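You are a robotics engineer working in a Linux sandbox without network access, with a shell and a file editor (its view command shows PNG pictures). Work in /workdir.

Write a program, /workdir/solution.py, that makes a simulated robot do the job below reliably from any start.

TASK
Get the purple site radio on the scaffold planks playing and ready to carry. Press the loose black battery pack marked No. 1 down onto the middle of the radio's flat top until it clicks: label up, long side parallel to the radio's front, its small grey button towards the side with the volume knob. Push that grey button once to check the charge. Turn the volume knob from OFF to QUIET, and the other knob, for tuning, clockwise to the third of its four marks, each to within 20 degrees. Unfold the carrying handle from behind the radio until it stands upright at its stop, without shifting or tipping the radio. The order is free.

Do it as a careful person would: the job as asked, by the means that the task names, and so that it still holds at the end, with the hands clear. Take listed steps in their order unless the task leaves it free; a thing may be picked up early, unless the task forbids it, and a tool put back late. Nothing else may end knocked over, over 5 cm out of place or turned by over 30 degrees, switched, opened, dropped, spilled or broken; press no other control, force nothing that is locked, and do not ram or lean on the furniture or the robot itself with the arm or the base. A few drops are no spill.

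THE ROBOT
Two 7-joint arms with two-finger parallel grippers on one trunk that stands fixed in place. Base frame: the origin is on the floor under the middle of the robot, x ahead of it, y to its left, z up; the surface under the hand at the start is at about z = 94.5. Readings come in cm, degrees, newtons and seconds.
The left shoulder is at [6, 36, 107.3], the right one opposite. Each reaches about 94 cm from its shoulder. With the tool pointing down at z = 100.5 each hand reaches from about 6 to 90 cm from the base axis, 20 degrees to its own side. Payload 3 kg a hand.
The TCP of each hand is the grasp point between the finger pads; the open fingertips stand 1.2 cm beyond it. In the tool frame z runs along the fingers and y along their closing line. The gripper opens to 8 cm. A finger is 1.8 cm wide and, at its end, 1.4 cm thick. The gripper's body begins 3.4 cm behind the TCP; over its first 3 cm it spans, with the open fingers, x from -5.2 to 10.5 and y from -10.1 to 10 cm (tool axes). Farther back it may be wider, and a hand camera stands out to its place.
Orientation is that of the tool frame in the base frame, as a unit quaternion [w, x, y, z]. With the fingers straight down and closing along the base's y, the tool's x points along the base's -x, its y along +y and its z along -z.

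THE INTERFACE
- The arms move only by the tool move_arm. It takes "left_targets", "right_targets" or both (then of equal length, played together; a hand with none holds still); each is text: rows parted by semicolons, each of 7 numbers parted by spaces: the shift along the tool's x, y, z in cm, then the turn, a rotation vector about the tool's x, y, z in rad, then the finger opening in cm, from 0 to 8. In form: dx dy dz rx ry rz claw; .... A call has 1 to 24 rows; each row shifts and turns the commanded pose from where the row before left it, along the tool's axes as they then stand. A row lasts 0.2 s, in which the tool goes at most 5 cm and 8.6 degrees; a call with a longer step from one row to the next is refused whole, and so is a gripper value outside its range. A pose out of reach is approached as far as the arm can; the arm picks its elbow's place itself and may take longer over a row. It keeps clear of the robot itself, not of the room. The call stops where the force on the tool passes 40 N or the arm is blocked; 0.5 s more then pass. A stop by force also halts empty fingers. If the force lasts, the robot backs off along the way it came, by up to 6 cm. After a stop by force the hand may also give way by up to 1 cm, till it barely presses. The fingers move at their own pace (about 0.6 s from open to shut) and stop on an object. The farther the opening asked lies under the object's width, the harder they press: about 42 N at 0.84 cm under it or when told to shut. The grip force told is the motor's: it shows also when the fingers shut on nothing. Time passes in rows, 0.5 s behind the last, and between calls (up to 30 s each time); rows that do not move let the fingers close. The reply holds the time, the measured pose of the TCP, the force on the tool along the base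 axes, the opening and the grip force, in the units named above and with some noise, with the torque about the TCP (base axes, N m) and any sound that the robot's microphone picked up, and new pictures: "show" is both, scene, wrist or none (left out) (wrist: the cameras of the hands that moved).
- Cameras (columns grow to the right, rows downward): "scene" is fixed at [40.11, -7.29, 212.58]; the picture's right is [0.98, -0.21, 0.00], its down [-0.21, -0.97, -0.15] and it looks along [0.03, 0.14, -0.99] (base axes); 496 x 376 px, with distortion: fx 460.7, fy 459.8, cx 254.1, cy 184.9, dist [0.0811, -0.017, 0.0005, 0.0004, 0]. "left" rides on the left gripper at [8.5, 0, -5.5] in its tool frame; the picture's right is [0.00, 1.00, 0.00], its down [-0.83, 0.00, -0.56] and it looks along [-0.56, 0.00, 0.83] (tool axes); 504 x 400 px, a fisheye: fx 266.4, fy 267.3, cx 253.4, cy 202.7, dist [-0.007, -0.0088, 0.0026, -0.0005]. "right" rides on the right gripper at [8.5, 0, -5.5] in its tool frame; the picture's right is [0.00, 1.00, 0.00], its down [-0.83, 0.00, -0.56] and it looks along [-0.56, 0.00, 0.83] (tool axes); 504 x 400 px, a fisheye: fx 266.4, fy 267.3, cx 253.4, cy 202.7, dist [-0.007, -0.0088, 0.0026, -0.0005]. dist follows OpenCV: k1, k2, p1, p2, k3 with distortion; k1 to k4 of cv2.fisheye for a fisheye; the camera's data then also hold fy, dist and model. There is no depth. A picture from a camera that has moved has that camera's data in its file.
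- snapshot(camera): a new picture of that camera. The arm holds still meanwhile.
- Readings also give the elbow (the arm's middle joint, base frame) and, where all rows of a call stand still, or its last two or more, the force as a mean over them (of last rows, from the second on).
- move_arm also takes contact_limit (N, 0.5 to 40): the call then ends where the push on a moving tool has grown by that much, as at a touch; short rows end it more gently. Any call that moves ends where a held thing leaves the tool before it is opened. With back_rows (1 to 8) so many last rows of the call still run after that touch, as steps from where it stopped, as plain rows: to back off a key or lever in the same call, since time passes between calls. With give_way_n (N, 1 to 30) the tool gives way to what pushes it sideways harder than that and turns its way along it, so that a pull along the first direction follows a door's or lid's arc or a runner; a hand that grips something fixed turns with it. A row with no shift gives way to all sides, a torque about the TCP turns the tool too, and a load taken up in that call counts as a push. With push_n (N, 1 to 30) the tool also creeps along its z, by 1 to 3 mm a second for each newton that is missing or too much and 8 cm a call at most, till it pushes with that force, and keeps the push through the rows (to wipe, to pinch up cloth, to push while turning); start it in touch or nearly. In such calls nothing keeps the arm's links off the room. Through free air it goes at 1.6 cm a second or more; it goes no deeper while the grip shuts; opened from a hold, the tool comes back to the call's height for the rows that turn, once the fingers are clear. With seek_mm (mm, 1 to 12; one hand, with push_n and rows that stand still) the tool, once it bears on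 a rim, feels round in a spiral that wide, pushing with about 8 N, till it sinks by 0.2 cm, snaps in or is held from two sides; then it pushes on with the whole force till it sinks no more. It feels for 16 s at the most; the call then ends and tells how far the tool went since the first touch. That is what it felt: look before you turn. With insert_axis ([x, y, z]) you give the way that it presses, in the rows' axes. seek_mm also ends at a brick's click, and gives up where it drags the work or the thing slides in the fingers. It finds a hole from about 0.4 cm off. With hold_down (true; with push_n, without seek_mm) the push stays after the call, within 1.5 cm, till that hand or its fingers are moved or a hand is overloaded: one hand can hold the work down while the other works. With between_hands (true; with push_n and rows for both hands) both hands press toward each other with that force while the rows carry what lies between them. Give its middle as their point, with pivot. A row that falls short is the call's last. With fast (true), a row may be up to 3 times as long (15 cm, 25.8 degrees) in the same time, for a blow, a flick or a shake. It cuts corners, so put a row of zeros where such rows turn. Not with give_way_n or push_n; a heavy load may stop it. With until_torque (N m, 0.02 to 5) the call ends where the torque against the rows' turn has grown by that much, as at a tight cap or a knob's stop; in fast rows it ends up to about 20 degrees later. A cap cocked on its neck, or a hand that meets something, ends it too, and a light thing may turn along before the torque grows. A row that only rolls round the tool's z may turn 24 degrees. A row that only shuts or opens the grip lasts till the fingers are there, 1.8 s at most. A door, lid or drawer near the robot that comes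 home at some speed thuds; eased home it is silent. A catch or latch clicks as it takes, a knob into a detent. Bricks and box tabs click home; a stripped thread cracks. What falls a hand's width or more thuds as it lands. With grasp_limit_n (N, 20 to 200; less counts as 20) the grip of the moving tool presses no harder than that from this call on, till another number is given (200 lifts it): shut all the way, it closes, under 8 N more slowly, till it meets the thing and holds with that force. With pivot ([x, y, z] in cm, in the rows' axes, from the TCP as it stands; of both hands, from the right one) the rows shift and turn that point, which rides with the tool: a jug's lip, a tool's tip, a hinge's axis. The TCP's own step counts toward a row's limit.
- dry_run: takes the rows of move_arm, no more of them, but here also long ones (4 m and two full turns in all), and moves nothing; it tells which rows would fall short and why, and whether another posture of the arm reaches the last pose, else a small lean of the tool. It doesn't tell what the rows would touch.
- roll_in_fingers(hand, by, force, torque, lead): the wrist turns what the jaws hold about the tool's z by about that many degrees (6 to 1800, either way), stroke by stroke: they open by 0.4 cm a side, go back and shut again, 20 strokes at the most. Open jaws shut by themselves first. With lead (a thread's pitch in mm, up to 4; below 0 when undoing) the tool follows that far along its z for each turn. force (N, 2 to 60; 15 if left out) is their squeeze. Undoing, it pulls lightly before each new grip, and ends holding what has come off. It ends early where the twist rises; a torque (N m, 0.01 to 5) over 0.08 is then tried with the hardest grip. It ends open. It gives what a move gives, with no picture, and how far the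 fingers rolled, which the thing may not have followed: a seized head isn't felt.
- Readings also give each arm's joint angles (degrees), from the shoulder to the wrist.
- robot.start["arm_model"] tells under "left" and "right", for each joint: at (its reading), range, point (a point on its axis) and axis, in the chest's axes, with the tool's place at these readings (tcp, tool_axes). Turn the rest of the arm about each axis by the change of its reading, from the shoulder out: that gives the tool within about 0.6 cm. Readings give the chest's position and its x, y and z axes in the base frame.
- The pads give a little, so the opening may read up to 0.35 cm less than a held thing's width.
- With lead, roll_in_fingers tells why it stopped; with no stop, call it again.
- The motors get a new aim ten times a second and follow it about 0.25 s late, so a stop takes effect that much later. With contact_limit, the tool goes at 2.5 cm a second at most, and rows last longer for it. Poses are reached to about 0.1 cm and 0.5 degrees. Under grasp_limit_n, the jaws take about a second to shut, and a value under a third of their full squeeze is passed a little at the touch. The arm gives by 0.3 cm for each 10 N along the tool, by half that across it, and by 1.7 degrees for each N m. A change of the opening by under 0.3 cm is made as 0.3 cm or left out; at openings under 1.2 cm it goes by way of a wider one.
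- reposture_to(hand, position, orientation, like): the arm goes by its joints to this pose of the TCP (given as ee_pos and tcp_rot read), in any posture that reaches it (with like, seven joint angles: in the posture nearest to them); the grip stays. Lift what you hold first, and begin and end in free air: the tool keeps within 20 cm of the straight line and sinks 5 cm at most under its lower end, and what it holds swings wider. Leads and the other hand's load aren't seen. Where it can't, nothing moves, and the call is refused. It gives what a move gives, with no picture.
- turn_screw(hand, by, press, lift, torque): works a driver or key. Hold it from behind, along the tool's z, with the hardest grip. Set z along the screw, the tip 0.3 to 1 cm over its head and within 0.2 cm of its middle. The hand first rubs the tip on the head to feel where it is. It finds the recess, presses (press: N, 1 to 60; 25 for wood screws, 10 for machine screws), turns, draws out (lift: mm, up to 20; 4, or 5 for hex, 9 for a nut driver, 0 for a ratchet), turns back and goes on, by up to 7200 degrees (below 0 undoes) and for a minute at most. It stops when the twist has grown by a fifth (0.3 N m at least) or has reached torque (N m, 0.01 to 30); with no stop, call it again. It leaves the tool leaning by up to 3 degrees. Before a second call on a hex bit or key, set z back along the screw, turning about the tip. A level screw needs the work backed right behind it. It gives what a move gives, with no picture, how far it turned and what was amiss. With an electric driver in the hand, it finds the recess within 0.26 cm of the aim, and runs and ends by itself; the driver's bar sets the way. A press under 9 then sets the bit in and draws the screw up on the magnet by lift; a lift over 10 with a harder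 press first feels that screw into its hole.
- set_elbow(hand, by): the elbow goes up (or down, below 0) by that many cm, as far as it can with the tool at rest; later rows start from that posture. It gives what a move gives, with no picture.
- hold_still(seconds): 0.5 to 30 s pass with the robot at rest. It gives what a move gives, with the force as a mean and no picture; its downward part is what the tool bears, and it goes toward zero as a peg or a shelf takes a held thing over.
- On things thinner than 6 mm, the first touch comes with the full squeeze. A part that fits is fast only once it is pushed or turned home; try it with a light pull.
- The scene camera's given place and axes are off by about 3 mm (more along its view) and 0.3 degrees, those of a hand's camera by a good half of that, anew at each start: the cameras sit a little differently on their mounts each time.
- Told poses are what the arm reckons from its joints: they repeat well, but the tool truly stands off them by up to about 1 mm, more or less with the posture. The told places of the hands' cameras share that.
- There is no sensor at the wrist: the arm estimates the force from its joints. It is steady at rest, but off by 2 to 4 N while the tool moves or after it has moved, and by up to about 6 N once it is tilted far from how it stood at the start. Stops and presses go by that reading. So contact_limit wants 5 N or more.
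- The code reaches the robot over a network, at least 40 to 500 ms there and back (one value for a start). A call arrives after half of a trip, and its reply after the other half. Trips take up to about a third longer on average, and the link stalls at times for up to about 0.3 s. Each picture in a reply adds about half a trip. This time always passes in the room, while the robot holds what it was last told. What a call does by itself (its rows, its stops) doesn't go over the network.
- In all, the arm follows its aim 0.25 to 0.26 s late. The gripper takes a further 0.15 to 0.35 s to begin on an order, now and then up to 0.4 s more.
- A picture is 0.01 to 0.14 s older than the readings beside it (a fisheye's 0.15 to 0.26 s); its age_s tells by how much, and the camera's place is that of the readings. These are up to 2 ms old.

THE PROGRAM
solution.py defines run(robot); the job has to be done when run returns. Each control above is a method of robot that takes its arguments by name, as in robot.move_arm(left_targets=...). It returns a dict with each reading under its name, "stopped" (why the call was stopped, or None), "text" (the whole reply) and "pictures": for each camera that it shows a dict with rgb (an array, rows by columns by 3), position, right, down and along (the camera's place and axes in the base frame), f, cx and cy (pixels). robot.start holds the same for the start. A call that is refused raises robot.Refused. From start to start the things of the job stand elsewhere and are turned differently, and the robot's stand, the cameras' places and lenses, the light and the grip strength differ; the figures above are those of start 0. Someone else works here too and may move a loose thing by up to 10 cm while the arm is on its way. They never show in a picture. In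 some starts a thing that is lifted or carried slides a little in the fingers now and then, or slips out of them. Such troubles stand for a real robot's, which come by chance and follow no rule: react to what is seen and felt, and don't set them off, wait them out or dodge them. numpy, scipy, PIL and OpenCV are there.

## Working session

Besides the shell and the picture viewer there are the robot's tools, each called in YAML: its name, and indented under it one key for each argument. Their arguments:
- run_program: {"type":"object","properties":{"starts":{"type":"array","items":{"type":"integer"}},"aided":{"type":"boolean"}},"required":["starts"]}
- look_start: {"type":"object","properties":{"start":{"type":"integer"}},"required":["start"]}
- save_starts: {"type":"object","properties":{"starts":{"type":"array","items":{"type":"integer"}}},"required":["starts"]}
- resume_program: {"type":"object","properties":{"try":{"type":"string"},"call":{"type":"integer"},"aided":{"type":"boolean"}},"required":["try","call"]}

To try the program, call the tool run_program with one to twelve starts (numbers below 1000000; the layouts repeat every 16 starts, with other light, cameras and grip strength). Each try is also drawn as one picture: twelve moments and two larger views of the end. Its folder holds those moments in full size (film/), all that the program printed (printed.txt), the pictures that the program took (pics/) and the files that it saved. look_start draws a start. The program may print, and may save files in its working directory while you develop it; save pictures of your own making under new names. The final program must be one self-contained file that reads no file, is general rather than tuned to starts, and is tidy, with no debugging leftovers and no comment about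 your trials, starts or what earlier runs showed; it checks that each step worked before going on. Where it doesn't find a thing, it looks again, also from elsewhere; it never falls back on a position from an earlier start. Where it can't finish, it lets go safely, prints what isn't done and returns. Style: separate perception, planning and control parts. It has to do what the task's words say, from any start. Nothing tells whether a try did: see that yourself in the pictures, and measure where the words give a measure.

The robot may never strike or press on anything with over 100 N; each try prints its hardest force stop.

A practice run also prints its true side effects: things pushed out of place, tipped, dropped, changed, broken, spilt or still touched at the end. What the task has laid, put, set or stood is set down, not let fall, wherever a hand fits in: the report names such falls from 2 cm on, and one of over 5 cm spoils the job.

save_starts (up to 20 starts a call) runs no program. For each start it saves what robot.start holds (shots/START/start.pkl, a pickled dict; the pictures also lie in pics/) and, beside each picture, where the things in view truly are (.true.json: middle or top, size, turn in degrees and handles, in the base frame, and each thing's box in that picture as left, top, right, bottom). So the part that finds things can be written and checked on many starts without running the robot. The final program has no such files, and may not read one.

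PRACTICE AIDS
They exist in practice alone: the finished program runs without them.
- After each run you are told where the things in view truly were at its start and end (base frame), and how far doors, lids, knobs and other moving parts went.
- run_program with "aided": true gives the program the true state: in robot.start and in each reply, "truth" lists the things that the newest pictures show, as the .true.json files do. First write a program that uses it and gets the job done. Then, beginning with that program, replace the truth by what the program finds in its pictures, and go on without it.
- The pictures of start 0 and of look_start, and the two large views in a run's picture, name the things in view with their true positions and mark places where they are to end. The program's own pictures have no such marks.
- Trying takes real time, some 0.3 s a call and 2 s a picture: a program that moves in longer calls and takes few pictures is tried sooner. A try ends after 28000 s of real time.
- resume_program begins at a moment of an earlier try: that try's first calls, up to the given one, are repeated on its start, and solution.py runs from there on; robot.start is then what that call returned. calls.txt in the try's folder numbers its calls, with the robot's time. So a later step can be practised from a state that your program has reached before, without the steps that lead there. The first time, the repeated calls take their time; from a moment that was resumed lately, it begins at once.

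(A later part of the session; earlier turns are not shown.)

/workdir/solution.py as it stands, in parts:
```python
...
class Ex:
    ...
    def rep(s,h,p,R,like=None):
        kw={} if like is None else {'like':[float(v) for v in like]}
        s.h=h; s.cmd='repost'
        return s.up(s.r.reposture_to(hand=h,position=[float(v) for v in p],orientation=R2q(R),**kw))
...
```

View /tmp/a.png

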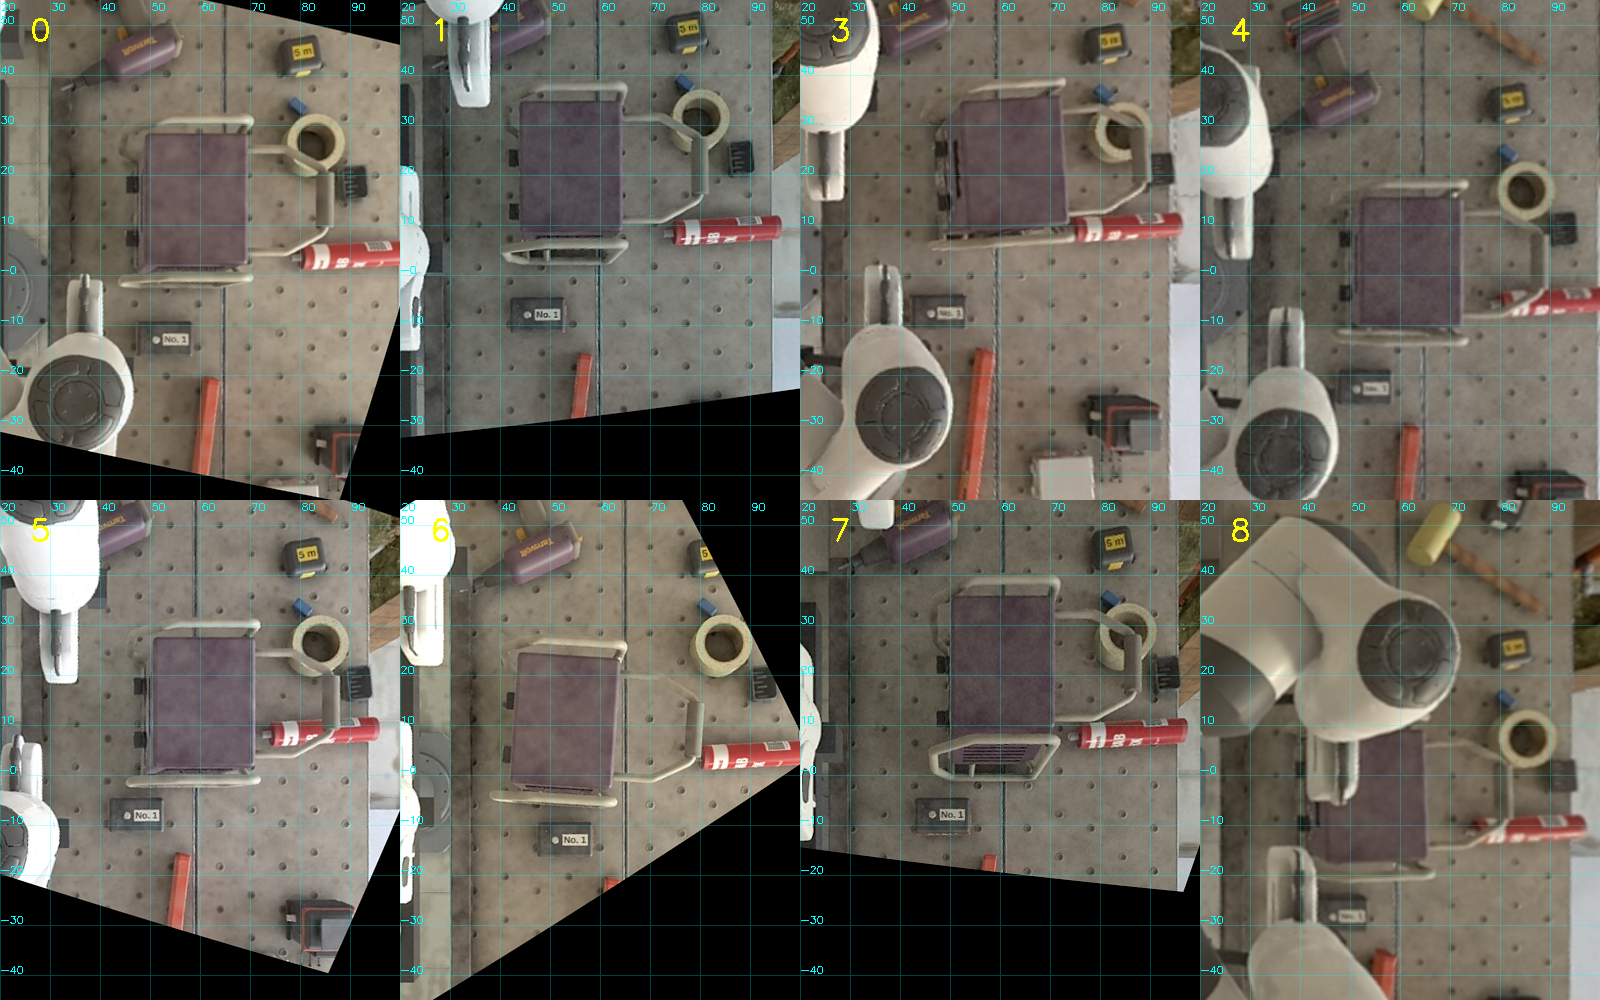

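View /tmp/b.png

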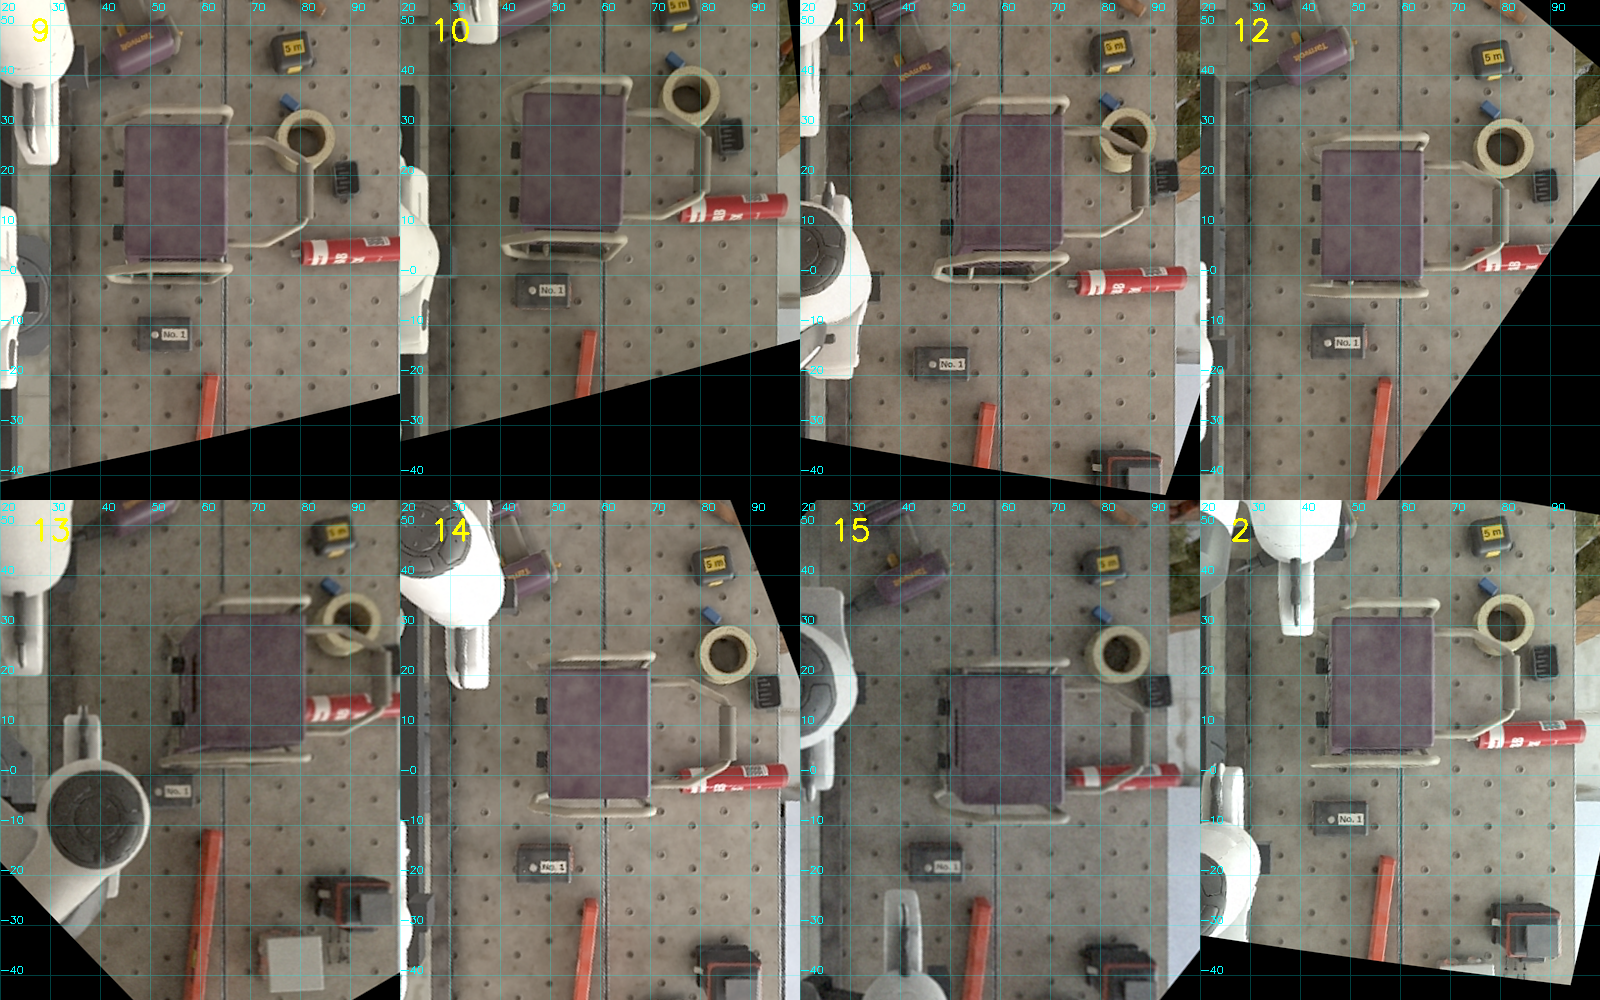

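```bash
cd /workdir; head -30 runs/004_start5/log.txt | sed 's/ T \[[^]]*\]//' | cut -c1-200; grep "^r" runs/014_start5/log.txt | sed 's/ T \[[^]]*\]//' | cut -c1-170; python - <<'EOF'
import pickle
for s in (0,8,13):
    d=pickle.load(open(f'shots/{s}/start.pkl','rb'))
    print(s,d['chest position'],d['left_ee_pos'],d['right_ee_pos'],d['left_joint angles'],d['right_joint angles'])
print(d['arm_model']['right'])
import numpy as np
for s in range(16):
    d=pickle.load(open(f'shots/{s}/start.pkl','rb')); print(s,d['left_ee_pos'],d['right_ee_pos'],d['left_tcp_rot'],d['right_tcp_rot'],d['chest position'])
EOF
```

```text
l 6  > 1.8 [24.96, 40.03, 139.95] F [-1.1, -1.1, 0.7] w 8.0 0.0 q [12, -50, -8, 109, -7, 121, 3]  
r 12  > 4.8 [47.98, -20.01, 125.0] F [-0.5, -1.5, 1.5] w 8.0 0.1 q [40, -20, -15, 113, -5, 87, -65]  
r 4  > 6.1 [48.04, -11.97, 110.05] F [1.5, -1.1, 0.6] w 6.6 0.1 q [45, -16, -18, 133, 10, 56, -68]  
snap drag0 siteradi:[56.6, 11.3, 108.3]-90.0/0 gaugbutt:-0.0/ voluknob:0.0/ tuniknob:0.0/ carrhand:-0.0/ battpack:[48.0, -8.0, 97.4]0.0/0
r 2  > 8.4 [48.03, -7.41, 103.0] F [0.7, -1.3, 0.7] w 6.6 0.0 q [48, -8, -16, 136, 15, 45, -69]  
r 8 {'contact_limit': 6} > 10.2 [48.01, -7.54, 101.69] F [1.5, -1.6, 1.4] w 6.6 0.1 q [48, -7, -17, 137, 17, 42, -70] stopped in row 6 (right hand): the force on the tool changed by as much as was ask
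r 1  > 10.9 [48.01, -7.54, 101.69] F [0.6, -1.4, 10.4] w 6.6 0.3 q [48, -7, -17, 137, 17, 42, -70]  
r 3  > 12.1 [48.02, -7.55, 101.69] F [-0.5, -2.7, 11.5] w 6.6 0.3 q [48, -7, -17, 137, 17, 42, -70]  
r 7  > 14.1 [48.04, -10.34, 101.7] F [1.1, 4.3, 11.2] w 6.6 0.2 q [46, -9, -18, 139, 16, 43, -73]  
snap drag1 siteradi:[56.6, 11.3, 108.3]-90.0/0 gaugbutt:-0.0/ voluknob:0.0/ tuniknob:0.0/ carrhand:-0.0/ battpack:[47.9, -9.7, 97.4]6.0/0
r 7  > 17.2 [48.04, -13.82, 101.7] F [1.1, 2.7, 9.7] w 6.58 0.1 q [44, -12, -20, 142, 15, 44, -76]  
snap drag2 siteradi:[56.6, 11.3, 108.3]-90.0/0 gaugbutt:-0.0/ voluknob:0.0/ tuniknob:0.0/ carrhand:-0.0/ battpack:[47.9, -12.7, 97.4]9.0/0
r 2  > 19.3 [47.97, -13.95, 109.2] F [2.0, -1.6, -1.1] w 6.6 0.0 q [42, -18, -18, 136, 10, 55, -70]  
snap drag3 siteradi:[56.6, 11.3, 108.3]-90.0/0 gaugbutt:-0.0/ voluknob:0.0/ tuniknob:0.0/ carrhand:-0.0/ battpack:[47.9, -12.7, 97.4]9.0/0
r 5  > 22.1 [47.91, -12.6, 128.0] F [1.5, -1.9, 0.4] w 6.6 0.1 q [42, -19, -15, 110, 9, 81, -63]  
r 11  > 24.9 [47.89, -12.75, 127.92] F [-2.3, -0.5, 1.8] w 8.0 0.0 q [30, -13, -1, 103, 0, 90, 20]  
snap bat0 siteradi:[56.6, 11.3, 108.3]-90.0/0 gaugbutt:-0.0/ voluknob:0.0/ tuniknob:0.0/ carrhand:-0.0/ battpack:[47.9, -12.7, 97.4]9.0/0
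r 4  > 27.4 [47.75, -12.8, 110.07] F [-0.1, -0.1, 0.6] w 8.0 0.0 q [32, -13, -3, 129, -1, 64, 20]  
snap bat1 siteradi:[56.6, 11.3, 108.3]-90.0/0 gaugbutt:-0.0/ voluknob:0.0/ tuniknob:0.0/ carrhand:-0.0/ battpack:[47.9, -12.7, 97.4]9.0/0
r 2  > 29.6 [47.93, -12.73, 102.95] F [0.3, -0.8, 0.4] w 8.0 0.1 q [32, -9, -3, 135, 0, 53, 20]  
snap bat2 siteradi:[56.6, 11.3, 108.3]-90.0/0 gaugbutt:-0.0/ voluknob:0.0/ tuniknob:0.0/ carrhand:-0.0/ battpack:[47.9, -12.7, 97.4]9.0/0
r 9 {'contact_limit': 8} > 33.1 [47.99, -12.71, 98.67] F [-0.1, -1.9, 2.5] w 8.0 0.0 q [32, -5, -3, 138, 0, 47, 20]  
snap bat3 siteradi:[56.6, 11.3, 108.3]-90.0/0 gaugbutt:-0.0/ voluknob:0.0/ tuniknob:0.0/ carrhand:-0.0/ battpack:[47.9, -12.7, 97.4]9.0/0
r 1  > 36.0 [47.98, -12.71, 98.66] F [-1.2, -4.0, 2.3] w 7.2 38.1 q [32, -5, -3, 138, 0, 47, 20]  
r 3  > 37.1 [47.99, -12.71, 98.66] F [0.0, -1.8, 1.1] w 7.2 38.1 q [32, -5, -3, 138, 0, 47, 20]  
snap bat4 siteradi:[56.6, 11.3, 108.3]-90.0/0 gaugbutt:-0.0/ voluknob:0.0/ tuniknob:0.0/ carrhand:-0.0/ battpack:[47.9, -12.7, 97.4]9.0/0
r 4  > 39.7 [47.96, -12.72, 102.63] F [0.6, -0.8, -5.8] w 7.2 37.5 q [32, -9, -2, 136, 0, 53, 20]  
snap bat5 siteradi:[56.6, 11.3, 108.3]-90.0/0 gaugbutt:-0.0/ voluknob:0.0/ tuniknob:0.0/ carrhand:-0.0/ battpack:[47.9, -12.7, 101.4]9.0/0
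r 9  > 43.2 [48.01, -12.49, 128.04] F [0.5, -1.9, -7.0] w 7.2 37.8 q [30, -13, -1, 102, 0, 91, 20]  
snap bat6 siteradi:[56.6, 11.3, 108.3]-90.0/0 gaugbutt:-0.0/ voluknob:0.0/ tuniknob:0.0/ carrhand:-0.0/ battpack:[47.9, -12.5, 126.8]9.0/0
repost > 123.6 [29.92, 0.04, 120.01] F [-0.1, -0.6, 2.1] w 8.0 0.0 q [74, -29, 9, 152, -91, 80, -56]  
r 4  > 124.9 [34.16, 11.13, 110.0] F [0.5, -1.9, 3.9] w 8.0 0.1 q [70, 2, 10, 134, -98, 84, -43]  
r 12  > 129.1 [41.93, 16.34, 107.94] F [-0.8, -1.7, 3.4] w 2.96 0.1 q [64, 15, 9, 121, -105, 79, 47]  
r 11 {'contact_limit': 6} > 133.1 [47.4, 16.42, 108.0] F [-2.1, -1.7, 3.6] w 2.96 0.6 q [63, 17, 3, 116, -108, 74, 46]  
r 1 {'grasp_limit_n': 20} > 136.0 [47.41, 16.39, 108.01] F [-2.4, -0.2, 3.4] w 0.9 20.7 q [63, 17, 3, 116, -108, 74, 46]  
r 3  > 137.2 [47.41, 16.39, 108.01] F [-2.3, -0.2, 3.4] w 0.9 20.4 q [63, 17, 3, 116, -108, 74, 46]  
r 6  > 138.9 [47.41, 16.39, 108.03] F [-3.8, -1.5, 4.0] w 0.9 19.9 q [62, 17, 5, 116, -108, 74, 76]  
r 5  > 141.7 [47.41, 16.35, 108.07] F [-2.6, 3.6, 3.7] w 0.9 20.5 q [60, 17, 6, 117, -108, 74, 106]  
r 5  > 147.0 [47.28, 16.3, 108.2] F [-3.4, 2.3, 9.3] w 0.9 20.7 q [133, 80, -91, 122, -30, 13, 111]  ['heard: click']
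r 1  > 149.8 [47.29, 16.29, 108.22] F [0.9, -0.7, 3.3] w 3.0 0.0 q [133, 80, -91, 122, -30, 13, 111]  
r 2  > 150.8 [44.8, 15.95, 108.18] F [1.8, -1.7, 2.8] w 3.0 0.0 q [138, 82, -91, 125, -23, 14, 106]  ["right hand out of reach, approached as far as the arm can: row 2 (r
r 12  > 154.2 [38.0, 16.55, 108.05] F [6.0, 5.2, 17.3] w 3.0 0.0 q [146, 52, -84, 124, -63, 39, 40]  ['the right forearm leant on something, up to 31 N', 'hardest press o
r 12  > 157.2 [33.83, 11.2, 109.57] F [3.3, -1.1, 3.1] w 3.0 0.0 q [162, 40, -91, 136, -77, 49, -44]  ['hardest press of base, trunk or arm so far: 31 N']
0 [-0.02, -0.0, 107.31] [27.21, 19.62, 150.68] [38.6, -13.93, 143.91] [24.5, -23.8, 6.6, 71.5, 3.5, 132.1, 32.9] [22.9, -14.8, 8.2, 77.9, 2.4, 116.8, 31.8]
8 [-0.02, -0.01, 107.28] [32.91, 6.75, 147.36] [28.35, -17.99, 150.06] [28.3, -8.5, 15.4, 64.2, 2.7, 124.0, 45.1] [26.2, -22.2, 6.8, 71.7, 3.4, 130.3, 34.7]
13 [0.01, 0.01, 107.3] [27.43, 19.42, 149.78] [33.34, -4.14, 143.91] [24.6, -25.1, 6.6, 74.7, 3.6, 130.3, 32.9] [35.0, -10.2, 11.6, 72.9, 2.3, 117.0, 47.4]
{'at': [34.98, -10.16, 11.6, 72.94, 2.26, 116.97, 47.42], 'range': [[-164.0, 164.0], [-99.0, 99.0], [-164.0, 164.0], [6.0, 174.0], [-164.0, 164.0], [-33.0, 179.0], [-209.0, 119.0]], 'point': [[6.0, -36.0, 0.0], [6.0, -36.0, 0.0], [1.43, -39.19, 31.1], [7.0, -33.28, 32.53], [27.37, -10.61, 57.31], [27.37, -10.61, 57.31], [33.33, -4.13, 46.61]], 'axis': [[0.0, 0.0, 1.0], [-0.5732, 0.8194, 0.0], [-0.1445, -0.1011, 0.9843], [-0.7237, 0.6892, -0.0355], [0.6028, 0.6562, 0.4539], [-0.7364, 0.6766, -0.0002], [0.0005, 0.0002, -1.0]], 'slides': [False, False, False, False, False, False, False], 'tcp': [33.34, -4.13, 36.61], 'tool_axes': [[-1.0, 0.0, -0.0005], [0.0, 1.0, 0.0002], [0.0005, 0.0002, -1.0]]}
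0 [27.21, 19.62, 150.68] [38.6, -13.93, 143.91] [0.001, 0.0, 1.0, 0.0] [0.0, 0.0, 1.0, 0.0] [-0.02, -0.0, 107.31]
1 [41.64, 24.95, 143.89] [33.47, -2.59, 143.89] [0.0, 0.0, 1.0, 0.0] [0.0, 0.0, 1.0, 0.0] [0.01, 0.0, 107.29]
2 [40.53, 26.7, 143.93] [32.46, -8.54, 143.92] [0.001, -0.001, 1.0, 0.0] [0.0, 0.0, 1.0, 0.0] [-0.01, -0.0, 107.3]
3 [26.81, 20.18, 148.49] [32.82, -7.01, 143.89] [0.0, 0.0, 1.0, 0.0] [0.0, 0.0, 1.0, 0.0] [0.0, -0.0, 107.31]
4 [32.07, 9.9, 143.85] [37.86, -15.88, 143.9] [-0.001, 0.001, 1.0, 0.0] [0.0, -0.001, 1.0, 0.0] [-0.0, 0.01, 107.3]
5 [36.59, 18.62, 143.96] [32.51, -8.49, 143.89] [0.0, 0.0, 1.0, -0.001] [0.0, 0.0, 1.0, 0.0] [0.01, -0.02, 107.29]
6 [36.41, 19.13, 143.92] [32.7, -7.53, 143.93] [0.001, -0.001, 1.0, 0.0] [0.001, 0.0, 1.0, 0.0] [0.02, 0.01, 107.3]
7 [41.39, 25.37, 143.91] [32.41, -8.74, 143.88] [0.0, 0.0, 1.0, 0.0] [0.0, 0.0, 1.0, 0.0] [0.0, 0.01, 107.32]
8 [32.91, 6.75, 147.36] [28.35, -17.99, 150.06] [0.0, 0.0, 1.0, 0.0] [0.0, 0.0, 1.0, 0.001] [-0.02, -0.01, 107.28]
9 [37.39, 17.03, 143.93] [32.56, -8.29, 143.89] [0.0, 0.0, 1.0, 0.0] [0.0, 0.0, 1.0, 0.0] [0.01, -0.0, 107.31]
10 [41.28, 31.58, 143.93] [33.47, -3.17, 143.81] [0.0, -0.001, 1.0, 0.0] [-0.001, 0.001, 1.0, 0.0] [-0.01, -0.01, 107.27]
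11 [29.16, 16.69, 148.18] [32.23, -9.23, 143.91] [0.0, 0.0, 1.0, 0.0] [0.0, -0.001, 1.0, 0.0] [-0.01, 0.02, 107.3]
12 [29.65, 15.77, 147.12] [32.93, -6.77, 143.82] [0.0, 0.0, 1.0, 0.0] [0.0, 0.0, 1.0, -0.001] [0.01, 0.0, 107.3]
13 [27.43, 19.42, 149.78] [33.34, -4.14, 143.91] [0.0, 0.0, 1.0, 0.0] [0.0, 0.0, 1.0, 0.0] [0.01, 0.01, 107.3]
14 [41.72, 24.84, 143.87] [31.99, -10.23, 143.86] [0.0, 0.0, 1.0, 0.0] [0.0, 0.0, 1.0, 0.0] [-0.02, -0.0, 107.29]
15 [28.92, 17.13, 149.96] [37.99, -15.72, 143.86] [0.0, 0.0, 1.0, 0.0] [0.0, 0.0, 1.0, 0.0] [0.02, -0.01, 107.3]
```

```bash
mkdir -p /workdir/dev/d && cd /workdir/dev/d && cat > 10_base.py <<'EOF'
import numpy as np
import cv2
from scipy.spatial.transform import Rotation


class Trouble(Exception):
    """A step did not go as planned."""


def turn(axis, degrees):
    """Rotation matrix about the axis 'x', 'y' or 'z'."""
    return Rotation.from_euler(axis, degrees, degrees=True).as_matrix()


def wrap(degrees, around=0.0):
    """The same angle, within half a turn of `around`."""
    return (degrees - around + 180.0) % 360.0 - 180.0 + around


class Pose:
    """A position and an orientation; `a @ b` chains poses, `a @ points` places points."""

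    def __init__(self, pos=(0, 0, 0), rot=None):
        self.pos = np.array(pos, float)
        self.rot = np.eye(3) if rot is None else np.array(rot, float)

    def __matmul__(self, other):
        if isinstance(other, Pose):
            return Pose(self @ other.pos, self.rot @ other.rot)
        return np.asarray(other, float) @ self.rot.T + self.pos

    def inverse(self):
        return Pose(-self.rot.T @ self.pos, self.rot.T)

    def shifted(self, by):
        return Pose(self.pos + by, self.rot)

    def at_height(self, z):
        return Pose([self.pos[0], self.pos[1], z], self.rot)

    def backed(self, distance):
        return self.shifted(-distance * self.rot[:, 2])

    @property
    def yaw(self):
        return np.degrees(np.arctan2(self.rot[1, 0], self.rot[0, 0]))

    def level(self):
        return Pose(self.pos, turn("z", self.yaw))


PLANKS_Z = 94.5
RADIO_TOP_Z = PLANKS_Z + 26.2
PACK_SIZE = np.array([11.2, 7.2, 5.8])
SEAT = Pose([-2.2, 0, PACK_SIZE[2]], turn("z", -90))
HINGE = np.array([6.35, 0, -1.9])
FACE_X = -8.15
KNOB_Z = -12.7
BUTTON = np.array([-2.0, 0, 0.5])
EOF
cat > 30_arm.py <<'EOF'


DOWN = np.diag([-1.0, 1.0, -1.0])
UP = np.array([0.0, 0.0, 1.0])


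def pointing_down(heading, lean=0.0):
    """Fingers down; at heading 0 the camera is on the robot's side and a lean points the fingers ahead."""
    return turn("z", heading) @ turn("y", -lean) @ DOWN


class Arm:
    MAX_ROWS = 24

    def __init__(self, robot, hand, readings):
        self.robot, self.hand, self.readings = robot, hand, readings
        start = robot.start
        self.shoulder = np.add(start["chest position"], np.array(start["arm_model"][hand]["point"][0]) @ start["chest axes"])
        self.side = 1 if hand == "left" else -1
        self.claw = 8.0

    @property
    def pose(self):
        w, x, y, z = self.readings[f"{self.hand}_tcp_rot"]
        return Pose(self.readings[f"{self.hand}_ee_pos"], Rotation.from_quat([x, y, z, w]).as_matrix())

    @property
    def force(self):
        return np.array(self.readings[f"{self.hand}_force"])

    @property
    def width(self):
        return self.readings[f"{self.hand}_grip_width"]

    def stretch(self, pose):
        along = pose.rot[:, 2]
        way = self.shoulder - pose.backed(20.7).pos
        return np.hypot(way @ along, np.linalg.norm(np.cross(way, along)) - 8.8)

    def reaches(self, pose):
        return self.stretch(pose) < 70.0

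    def leaned_to_reach(self, pose):
        axis = np.cross(pose.pos - self.shoulder, UP)
        for lean in np.radians(np.arange(0, 35, 3)):
            leaned = Pose(pose.pos, Rotation.from_rotvec(axis / np.linalg.norm(axis) * lean).as_matrix() @ pose.rot)
            if self.reaches(leaned):
                break
        return leaned

    def _rows(self, way, pace, turn_pace):
        rows, here = [], self.pose
        for goal in way:
            spin = Rotation.from_matrix(here.rot.T @ goal.rot).as_rotvec()
            shift = goal.pos - here.pos
            count = max(1, int(np.ceil(max(np.linalg.norm(shift) / pace, np.degrees(np.linalg.norm(spin)) / turn_pace))))
            for i in range(count):
                rot = here.rot @ Rotation.from_rotvec(spin * i / count).as_matrix()
                rows.append([*(rot.T @ shift / count), *(spin / count)])
            here = goal
        return rows

    def _play(self, rows, **options):
        texts = []
        for i in range(0, len(rows), self.MAX_ROWS):
            targets = "; ".join(" ".join(f"{v:.4f}" for v in (*row, self.claw)) for row in rows[i:i + self.MAX_ROWS])
            reply = self.robot.move_arm(**{f"{self.hand}_targets": targets}, **options)
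            self.readings.update(reply)
            LOG(self, reply, len(rows), options)
            texts.append(reply["text"])
            if reply["stopped"]:
                break
        return {"stopped": reply["stopped"], "heard": " ".join(l for t in texts for l in t.splitlines() if l.startswith("heard"))}

    def move(self, *way, pace=4.5, turn_pace=8.0, **options):
        return self._play(self._rows(way, pace, turn_pace), **options)

    def go(self, *way, within=1.0, **options):
        for _ in range(3):
            result = self.move(*way, **options)
            miss = np.linalg.norm(self.pose.pos - way[-1].pos)
            if result["stopped"] or miss < within:
                break
            way = way[-1:]
        if result["stopped"] or miss > 1.0:
            raise Trouble(f"the {self.hand} hand did not get where it was sent")

    def stay(self, rows=1, **options):
        return self._play([[0.0] * 6] * rows, **options)

    def grip(self, claw, **options):
        self.claw = claw
        return self.stay(**options)

    def ease(self, push=3.0):
        for _ in range(5):
            self.stay(3)
            excess = self.force[2] - push
            if excess < 2.0:
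                return
            self.move(self.pose.shifted(UP * excess / 22.0), pace=0.3)

    @property
    def heading(self):
        """Heading of the hand about the vertical, unwrapped by the last joint."""
        rot, way = self.pose.rot, self.pose.pos - self.shoulder
        guess = np.degrees(np.arctan2(way[1], way[0])) + self.side * self.readings[f"{self.hand}_joint angles"][6]
        return wrap(np.degrees(np.arctan2(-rot[0, 1], rot[1, 1])), guess)

    def travel(self, goal, height, **options):
        """Up to `height`, across while the wrist turns the way that its range allows, then down to the goal."""
        here = self.pose
        start = self.heading
        end = wrap(np.degrees(np.arctan2(-goal.rot[0, 1], goal.rot[1, 1])), -65 * self.side)
        way = [here.at_height(max(height, here.pos[2]))] if here.pos[2] < height - 0.5 else []
        high = (way[-1] if way else here).pos, goal.at_height(max(height, goal.pos[2])).pos
        if abs(end - start) > 120:
            way.append(Pose(np.mean(high, axis=0), pointing_down((start + end) / 2)))
        self.go(*way, Pose(high[1], goal.rot), goal, **options)
EOF
cat > 05_dev.py <<'EOF'
import pickle
def LOGT(*a): print(*a,file=open('log.txt','a'))
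def LOG(arm, rep, n, opt):
    h=arm.hand; known=('time_s','left_','right_','chest','left joints','right joints','stopped')
    extra=[l[:160] for l in rep['text'].split('\n') if not l.startswith(known)]
    LOGT(h[0],n,opt or '','>',rep['time_s'],rep[h+'_ee_pos'],'F',rep[h+'_force'],'T',rep[h+'_torque'],'w',rep[h+'_grip_width'],'q',[round(v) for v in rep[h+'_joint angles']],(rep['stopped'] or '')[:70].replace('the force on the tool changed by as much','CONTACT'),extra or '')
NSNAP=[0]
def DUMP(rep,cam,name):
    pickle.dump({'pic':rep['pictures'][cam],'truth':rep.get('truth'),'st':{k:v for k,v in rep.items() if k!='pictures'}},open(f'{NSNAP[0]:02d}_{name}_{cam}.pkl','wb')); NSNAP[0]+=1
    T={t['name']:t for t in rep.get('truth') or []}
    LOGT('snap',NSNAP[0]-1,name,' '.join(f"{t['name'].split()[-2][:4]}{t['name'].split()[-1][:4]}:{t['centre'] if 'yaw' in t else ''}{t.get('yaw',t.get('now'))}/{t.get('tilt','')}" for t in T.values() if 'radio' in t['name'] or 'batt' in t['name']))
    return T
EOF
cat > 40_draft.py <<'EOF'


class World:
    def __init__(self, robot, readings):
        self.robot=robot; self.readings=readings; self.radio=self.pack=None
    def look(self,cam,name):
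        self.robot.hold_still(seconds=0.5); rep=self.robot.snapshot(camera=cam); T=DUMP(rep,cam,name); self.T=T
        if 'site radio' in T:
            t=T['site radio']; R=turn('z',t['yaw']+90); self.radio=Pose(np.array(t['centre'])+R@[1.05+0.22*t['tilt']*-1,0,12.4],R)
        if 'battery pack' in T:
            t=T['battery pack']; self.pack=Pose(np.array(t['centre'])+[0,0,2.9],turn('z',t['yaw']))
        elif 'battery gauge button' in T and self.pack is None:
            self.pack=Pose(np.array(T['battery gauge button']['centre'])+[2,0,-0.4])

def park(arm):
    arm.claw=8.0
    arm.travel(Pose([24,42*arm.side,140],DOWN),134)

def hand_outline():
    body=[(x,y) for x in(-3.5,3.5) for y in np.linspace(-10.1,10.1,9)]
    return np.array([(x,y,-3.4) for x,y in body+[(x,y) for x in(-6,11) for y in(-4,4)]])

def overlap(radio,tool):
    p=radio.inverse()@(tool@hand_outline())
    near=(p[:,0]>-12.2-1.2)&(p[:,0]<25)
    return max([0]+list(p[near,1]+13.6+1.2))

LEAN=10
def pack_grasp(pack,lean,heading=None):
    return Pose(pack.pos-[0,0,1.7],pointing_down(pack.yaw if heading is None else heading,lean))

def run(robot):
    readings=dict(robot.start)
    L,R=Arm(robot,'left',readings),Arm(robot,'right',readings); W=World(robot,readings)
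    park(L); park(R); W.look('scene','start')
    for h,x in((0,1.5),(-90,0)):
        L.travel(L.leaned_to_reach(W.radio@Pose([x,0,14],pointing_down(h))),134); W.look('left','top')
    park(L)
    for h in(90,0):
        R.travel(Pose(W.pack.pos,pointing_down(W.pack.yaw+h)).at_height(127),127); W.look('right','packhigh')
    for k in range(4):
        need=overlap(W.radio,pack_grasp(W.pack,LEAN)); LOGT('need',need)
        if need<=0: break
        away=-W.radio.rot[:,1]
        rot=turn('z',W.radio.yaw)@turn('x',15)@pointing_down(90)
        touch=Pose(W.pack.pos+away*0.0+[0,0,1.4],rot)
        R.claw=7.0
        R.travel(touch.shifted([0,0,5]),127); W.look('right','drag')
        touch=Pose(W.pack.pos+[0,0,1.4],rot)
        R.go(touch.shifted([0,0,1]))
        R.move(touch.shifted([0,0,-1]),pace=0.3,contact_limit=6)
        R.move(R.pose.shifted([0,0,-0.9]),pace=0.3)
        R.move(R.pose.shifted(away*(need+1.0)),pace=0.4)
        R.go(R.pose.shifted([0,0,6]),pace=1); W.look('right','dragged')
    R.claw=8.0
    R.travel(pack_grasp(W.pack,LEAN).shifted([0,0,6.5]),127); W.look('right','packlow')
    g=pack_grasp(W.pack,LEAN)
    R.go(g.shifted([0,0,4]),within=0.1)
    R.move(g,pace=0.5,contact_limit=8); R.grip(0,grasp_limit_n=200)
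    held=R.pose.inverse()@W.pack
    R.go(R.pose.shifted([0,0,4]),pace=1); W.look('right','held')
    for x,y,h in [(-2.2,-5.5,0),(-2.2,-6.5,15),(-2.2,-6.5,30),(-3.5,-7,30),(-5,-7.3,30)]:
        put=W.radio@Pose([x,y,5.8-1.7],pointing_down(h,LEAN))
        if R.reaches(put.shifted([0,0,3.2])): break
    LOGT('put',x,y,h,R.stretch(put.shifted([0,0,3.2])))
    R.travel(put.shifted([0,0,3.2]),put.pos[2]+3.2,pace=3); W.look('right','carry')
    R.move(put.shifted([0,0,-1]),pace=0.35,contact_limit=6); R.grip(8)
    R.go(R.pose.backed(4.5),pace=1)
    park(R); W.look('scene','ontop')
    L.travel(L.leaned_to_reach(Pose(W.pack.pos,pointing_down(W.pack.yaw)).at_height(134)),134); W.look('left','ontop')
    g=pack_grasp(W.pack,0)
    L.go(g.shifted([0,0,4.5]),within=0.1); W.look('left','ontoplow')
    L.move(g,pace=0.5,contact_limit=8); L.grip(0,grasp_limit_n=200); W.look('left','gripped')
    held=L.pose.inverse()@W.pack
    L.go(L.pose.shifted([0,0,2]),pace=1)
    seat=W.radio@SEAT@held.inverse()
    L.go(seat.shifted([0,0,2]),pace=2,turn_pace=6); W.look('left','hover')
    held=L.pose.inverse()@W.pack; seat=W.radio@SEAT@held.inverse()
    L.go(seat.shifted([0,0,0.8]),within=0.1,pace=0.5)
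    L.move(seat.shifted([0,0,-1]),pace=0.2,contact_limit=6)
    r=L.stay(15,push_n=30); W.look('left','pressed')
    if 'snap' not in r['heard']:
        L.go(seat.shifted([0,0,0.8]),within=0.1,pace=0.5)
        r=L.stay(5,push_n=30,seek_mm=8)
    L.ease(); L.grip(8); L.go(L.pose.shifted([0,0,8]),pace=1.5); W.look('left','seated')
    L.grip(0,grasp_limit_n=20)
    b=Pose(W.pack@BUTTON+[0,0,1.2],L.pose.rot)
    L.go(b.shifted([0,0,1]),within=0.1)
    L.move(b.shifted([0,0,-0.8]),pace=0.12,contact_limit=5)
    L.go(b.shifted([0,0,5]),pace=1); W.look('left','lit')
    park(L)
    # knobs
    AHEAD=turn('y',-90)@pointing_down(180)
    def knob(y,back,a): return W.radio@Pose([FACE_X-back,y,KNOB_Z],turn('x',a)@AHEAD)
    v=knob(0,7,0)
    R.claw=3.0
    R.travel(Pose(v.pos,pointing_down(180+W.radio.yaw)).at_height(134),134)
    R.go(v.at_height(128),v); W.look('right','front')
    for y,a0,a1 in((5,-90,0),(-5,-105,35)):
        R.go(knob(y,5.5,a0)); W.look('right','knob')
        R.go(knob(y,4,a0),within=0.1); R.move(knob(y,2.1,a0),pace=0.4,contact_limit=6); R.grip(0,grasp_limit_n=20)
        R.move(knob(y,2.1,a1),turn_pace=6); R.grip(3.0)
        R.go(knob(y,5.5,a1),pace=1)
        R.go(knob(0,7,0)); W.look('right','front')
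    R.go(v.at_height(128),Pose(v.pos,pointing_down(180+W.radio.yaw)).at_height(134)); park(R)
    # handle
    SIDE=turn('x',-70)@pointing_down(180)
    def peg(a,gap=0.0,out=0.0):
        t=np.radians(a); r=11.3
        c=HINGE+[r*np.cos(t),7.0+out,r*np.sin(t)]+(0.75+gap)*np.array([np.sin(t),0,-np.cos(t)])
        off=np.array([-0.9*min(1,a/15),0,0])
        yl=SIDE[:,1]*np.sign(-SIDE[2,1])
        return W.radio@Pose(c-off-4*yl,SIDE)
    p=peg(0,1.2,5)
    L.travel(Pose(p.pos,pointing_down(-180+W.radio.yaw,-15)).shifted([-8,6,10]),134)
    L.go(p); W.look('left','handle0')
    L.go(peg(0,1.2),pace=1,contact_limit=8); W.look('left','handle0b')
    for a in range(0,81,10):
        L.move(peg(a),pace=0.6)
        if a%30==0: W.look('left','handle%d'%a)
    for a in range(82,95,2):
        L.move(peg(a),pace=0.2); W.look('left','handle%d'%a)
        if W.T.get('radio carrying handle',{}).get('now',0)>89.5: break
    L.go(peg(85),peg(85,0,6),pace=1); W.look('left','handleup')
    L.go(L.leaned_to_reach(W.radio@Pose([6,14,20],turn('x',-35)@pointing_down(180)))); W.look('left','handleup2')
    L.go(L.pose.shifted([-10,12,0])); park(L); W.look('scene','end')
EOF
cat 10_base.py 05_dev.py 30_arm.py 40_draft.py > ../../solution.py; cd ../..; python -c "
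exec(open('solution.py').read())
np.set_printoptions(precision=2,suppress=True)
print(turn('x',-70)@pointing_down(180)); print(turn('y',-90)@pointing_down(180)); print(turn('x',-90)@turn('y',-90)@pointing_down(180)); print(turn('x',15)@pointing_down(90)); print(pointing_down(0,10))"
```

```text
[[ 1.   -0.    0.  ]
 [-0.   -0.34 -0.94]
 [ 0.    0.94 -0.34]]
[[ 0. -0.  1.]
 [-0. -1.  0.]
 [ 1. -0. -0.]]
[[ 0. -0.  1.]
 [ 1. -0. -0.]
 [ 0.  1. -0.]]
[[-0.   -1.    0.  ]
 [-0.97  0.    0.26]
 [-0.26  0.   -0.97]]
[[-0.98  0.    0.17]
 [ 0.    1.    0.  ]
 [-0.17  0.   -0.98]]
```

run_program:
  starts: [13,8]
  aided: true

```text
start 13: the program crashed; ended at 160 s after 86 calls; force stops 0; side effects: none; picture: runs/020_start13/film.png
truly, at the start (base frame, cm): site radio middle [61.6, 15.5, 108.3], turned -90.0 degrees; radio volume knob middle [53.5, 20.5, 108.0], turned to 0.0 degrees (shut 0.0, open 180.0); radio tuning knob middle [53.5, 10.5, 108.0], turned to 0.0 degrees (shut 0.0, open 210.0); radio carrying handle middle [81.2, 15.5, 118.8], turned to -0.0 degrees (shut 0.0, open 90.0)
truly, at the end (base frame, cm): site radio middle [61.6, 15.5, 108.3], turned -90.0 degrees; battery gauge button middle [60.5, 17.5, 127.0], slid to -0.0 (shut 0.0, open 0.3); radio volume knob middle [53.5, 20.5, 108.0], turned to 0.0 degrees (shut 0.0, open 180.0); radio tuning knob middle [53.5, 10.5, 108.0], turned to 0.0 degrees (shut 0.0, open 210.0); radio carrying handle middle [81.2, 15.5, 118.8], turned to -0.0 degrees (shut 0.0, open 90.0); battery pack middle [60.5, 15.5, 123.6], turned -90.0 degrees; screw gun bit middle [33.2, 47.8, 98.2], turned to -0.2 degrees (shut 0.0, open 360.0)
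truly, parts that move: radio volume knob turns from 0 (shut) to 180 (open) degrees: 0 at the start, 0 to 0 on the way, 0 at the end; radio tuning knob turns from 0 (shut) to 210 (open) degrees: 0 at the start, 0 to 0 on the way, 0 at the end; radio carrying handle turns from 0 (shut) to 90 (open) degrees: -0 at the start, -0 to -0 on the way, -0 at the end; screw gun bit turns from 0 (shut) to 360 (open) degrees: -0.2 at the start, -0.2 to -0.2 on the way, -0.2 at the end; battery gauge button slides from 0 (shut) to 3 (open) mm: -0 at the start, -0 to 2.6 on the way, -0 at the end; laser pendulum switch turns from 0 (shut) to 60 (open) degrees: -0 at the start, -0 to -0 on the way, -0 at the end
Traceback (most recent call last):
  File "solution.py", line 287, in run
    R.travel(Pose(v.pos,pointing_down(180+W.radio.yaw)).at_height(134),134)
    ~~~~~~~~^^^^^^^^^^^^^^^^^^^^^^^^^^^^^^^^^^^^^^^^^^^^^^^^^^^^^^^^^^^^^^^
  File "solution.py", line 190, in travel
    self.go(*way, Pose(high[1], goal.rot), goal, **options)
    ~~~~~~~^^^^^^^^^^^^^^^^^^^^^^^^^^^^^^^^^^^^^^^^^^^^^^^^
  File "solution.py", line 157, in go
    raise Trouble(f"the {self.hand} hand did not get where it was sent")
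<run_path>.Trouble: the right hand did not get where it was sent

start 8: the program crashed; ended at 33 s after 17 calls; force stops 0; side effects: none; picture: runs/020_start8/film.png
truly, at the start (base frame, cm): site radio middle [46.9, -3.8, 108.3], turned -88.0 degrees; radio volume knob middle [38.6, 0.9, 108.0], turned to 0.0 degrees (shut 0.0, open 180.0); radio tuning knob middle [39.0, -9.0, 108.0], turned to 0.0 degrees (shut 0.0, open 210.0); radio carrying handle middle [66.5, -3.1, 118.8], turned to -0.0 degrees (shut 0.0, open 90.0)
truly, at the end (base frame, cm): site radio middle [46.9, -3.8, 108.3], turned -88.0 degrees; radio volume knob middle [38.6, 0.9, 108.0], turned to 0.0 degrees (shut 0.0, open 180.0); radio tuning knob middle [39.0, -9.0, 108.0], turned to 0.0 degrees (shut 0.0, open 210.0); radio carrying handle middle [66.5, -3.1, 118.8], turned to -0.0 degrees (shut 0.0, open 90.0); screw gun middle [37.4, 33.6, 98.1], turned -155.0 degrees; screw gun trigger middle [39.4, 33.6, 98.1], slid to -0.0 (shut 0.0, open 0.8); screw gun bit middle [28.2, 22.8, 98.2], turned to -0.2 degrees (shut 0.0, open 360.0); screw gun direction switch middle [50.9, 33.1, 98.1], turned to 0.0 degrees (shut 0.0, open 60.0); battery pack middle [37.2, 46.7, 98.1], turned -155.0 degrees
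truly, parts that move: radio volume knob turns from 0 (shut) to 180 (open) degrees: 0 at the start, 0 to 0 on the way, 0 at the end; radio tuning knob turns from 0 (shut) to 210 (open) degrees: 0 at the start, 0 to 0 on the way, 0 at the end; radio carrying handle turns from 0 (shut) to 90 (open) degrees: -0 at the start, -0 to -0 on the way, -0 at the end; battery gauge button slides from 0 (shut) to 3 (open) mm: -0 at the start, -0 to -0 on the way, -0 at the end; screw gun trigger slides from 0 (shut) to 8 (open) mm: -0 at the start, -0 to -0 on the way, -0 at the end; screw gun bit turns from 0 (shut) to 360 (open) degrees: -0.2 at the start, -0.2 to -0.2 on the way, -0.2 at the end; screw gun direction switch turns from 0 (shut) to 60 (open) degrees: 0 at the start, 0 to 0 on the way, 0 at the end
Traceback (most recent call last):
  File "solution.py", line 230, in run
    R.travel(Pose(W.pack.pos,pointing_down(W.pack.yaw+h)).at_height(127),127); W.look('right','packhigh')
    ~~~~~~~~^^^^^^^^^^^^^^^^^^^^^^^^^^^^^^^^^^^^^^^^^^^^^^^^^^^^^^^^^^^^^^^^^
  File "solution.py", line 190, in travel
    self.go(*way, Pose(high[1], goal.rot), goal, **options)
    ~~~~~~~^^^^^^^^^^^^^^^^^^^^^^^^^^^^^^^^^^^^^^^^^^^^^^^^
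  File "solution.py", line 157, in go
    raise Trouble(f"the {self.hand} hand did not get where it was sent")
<run_path>.Trouble: the right hand did not get where it was sent
```

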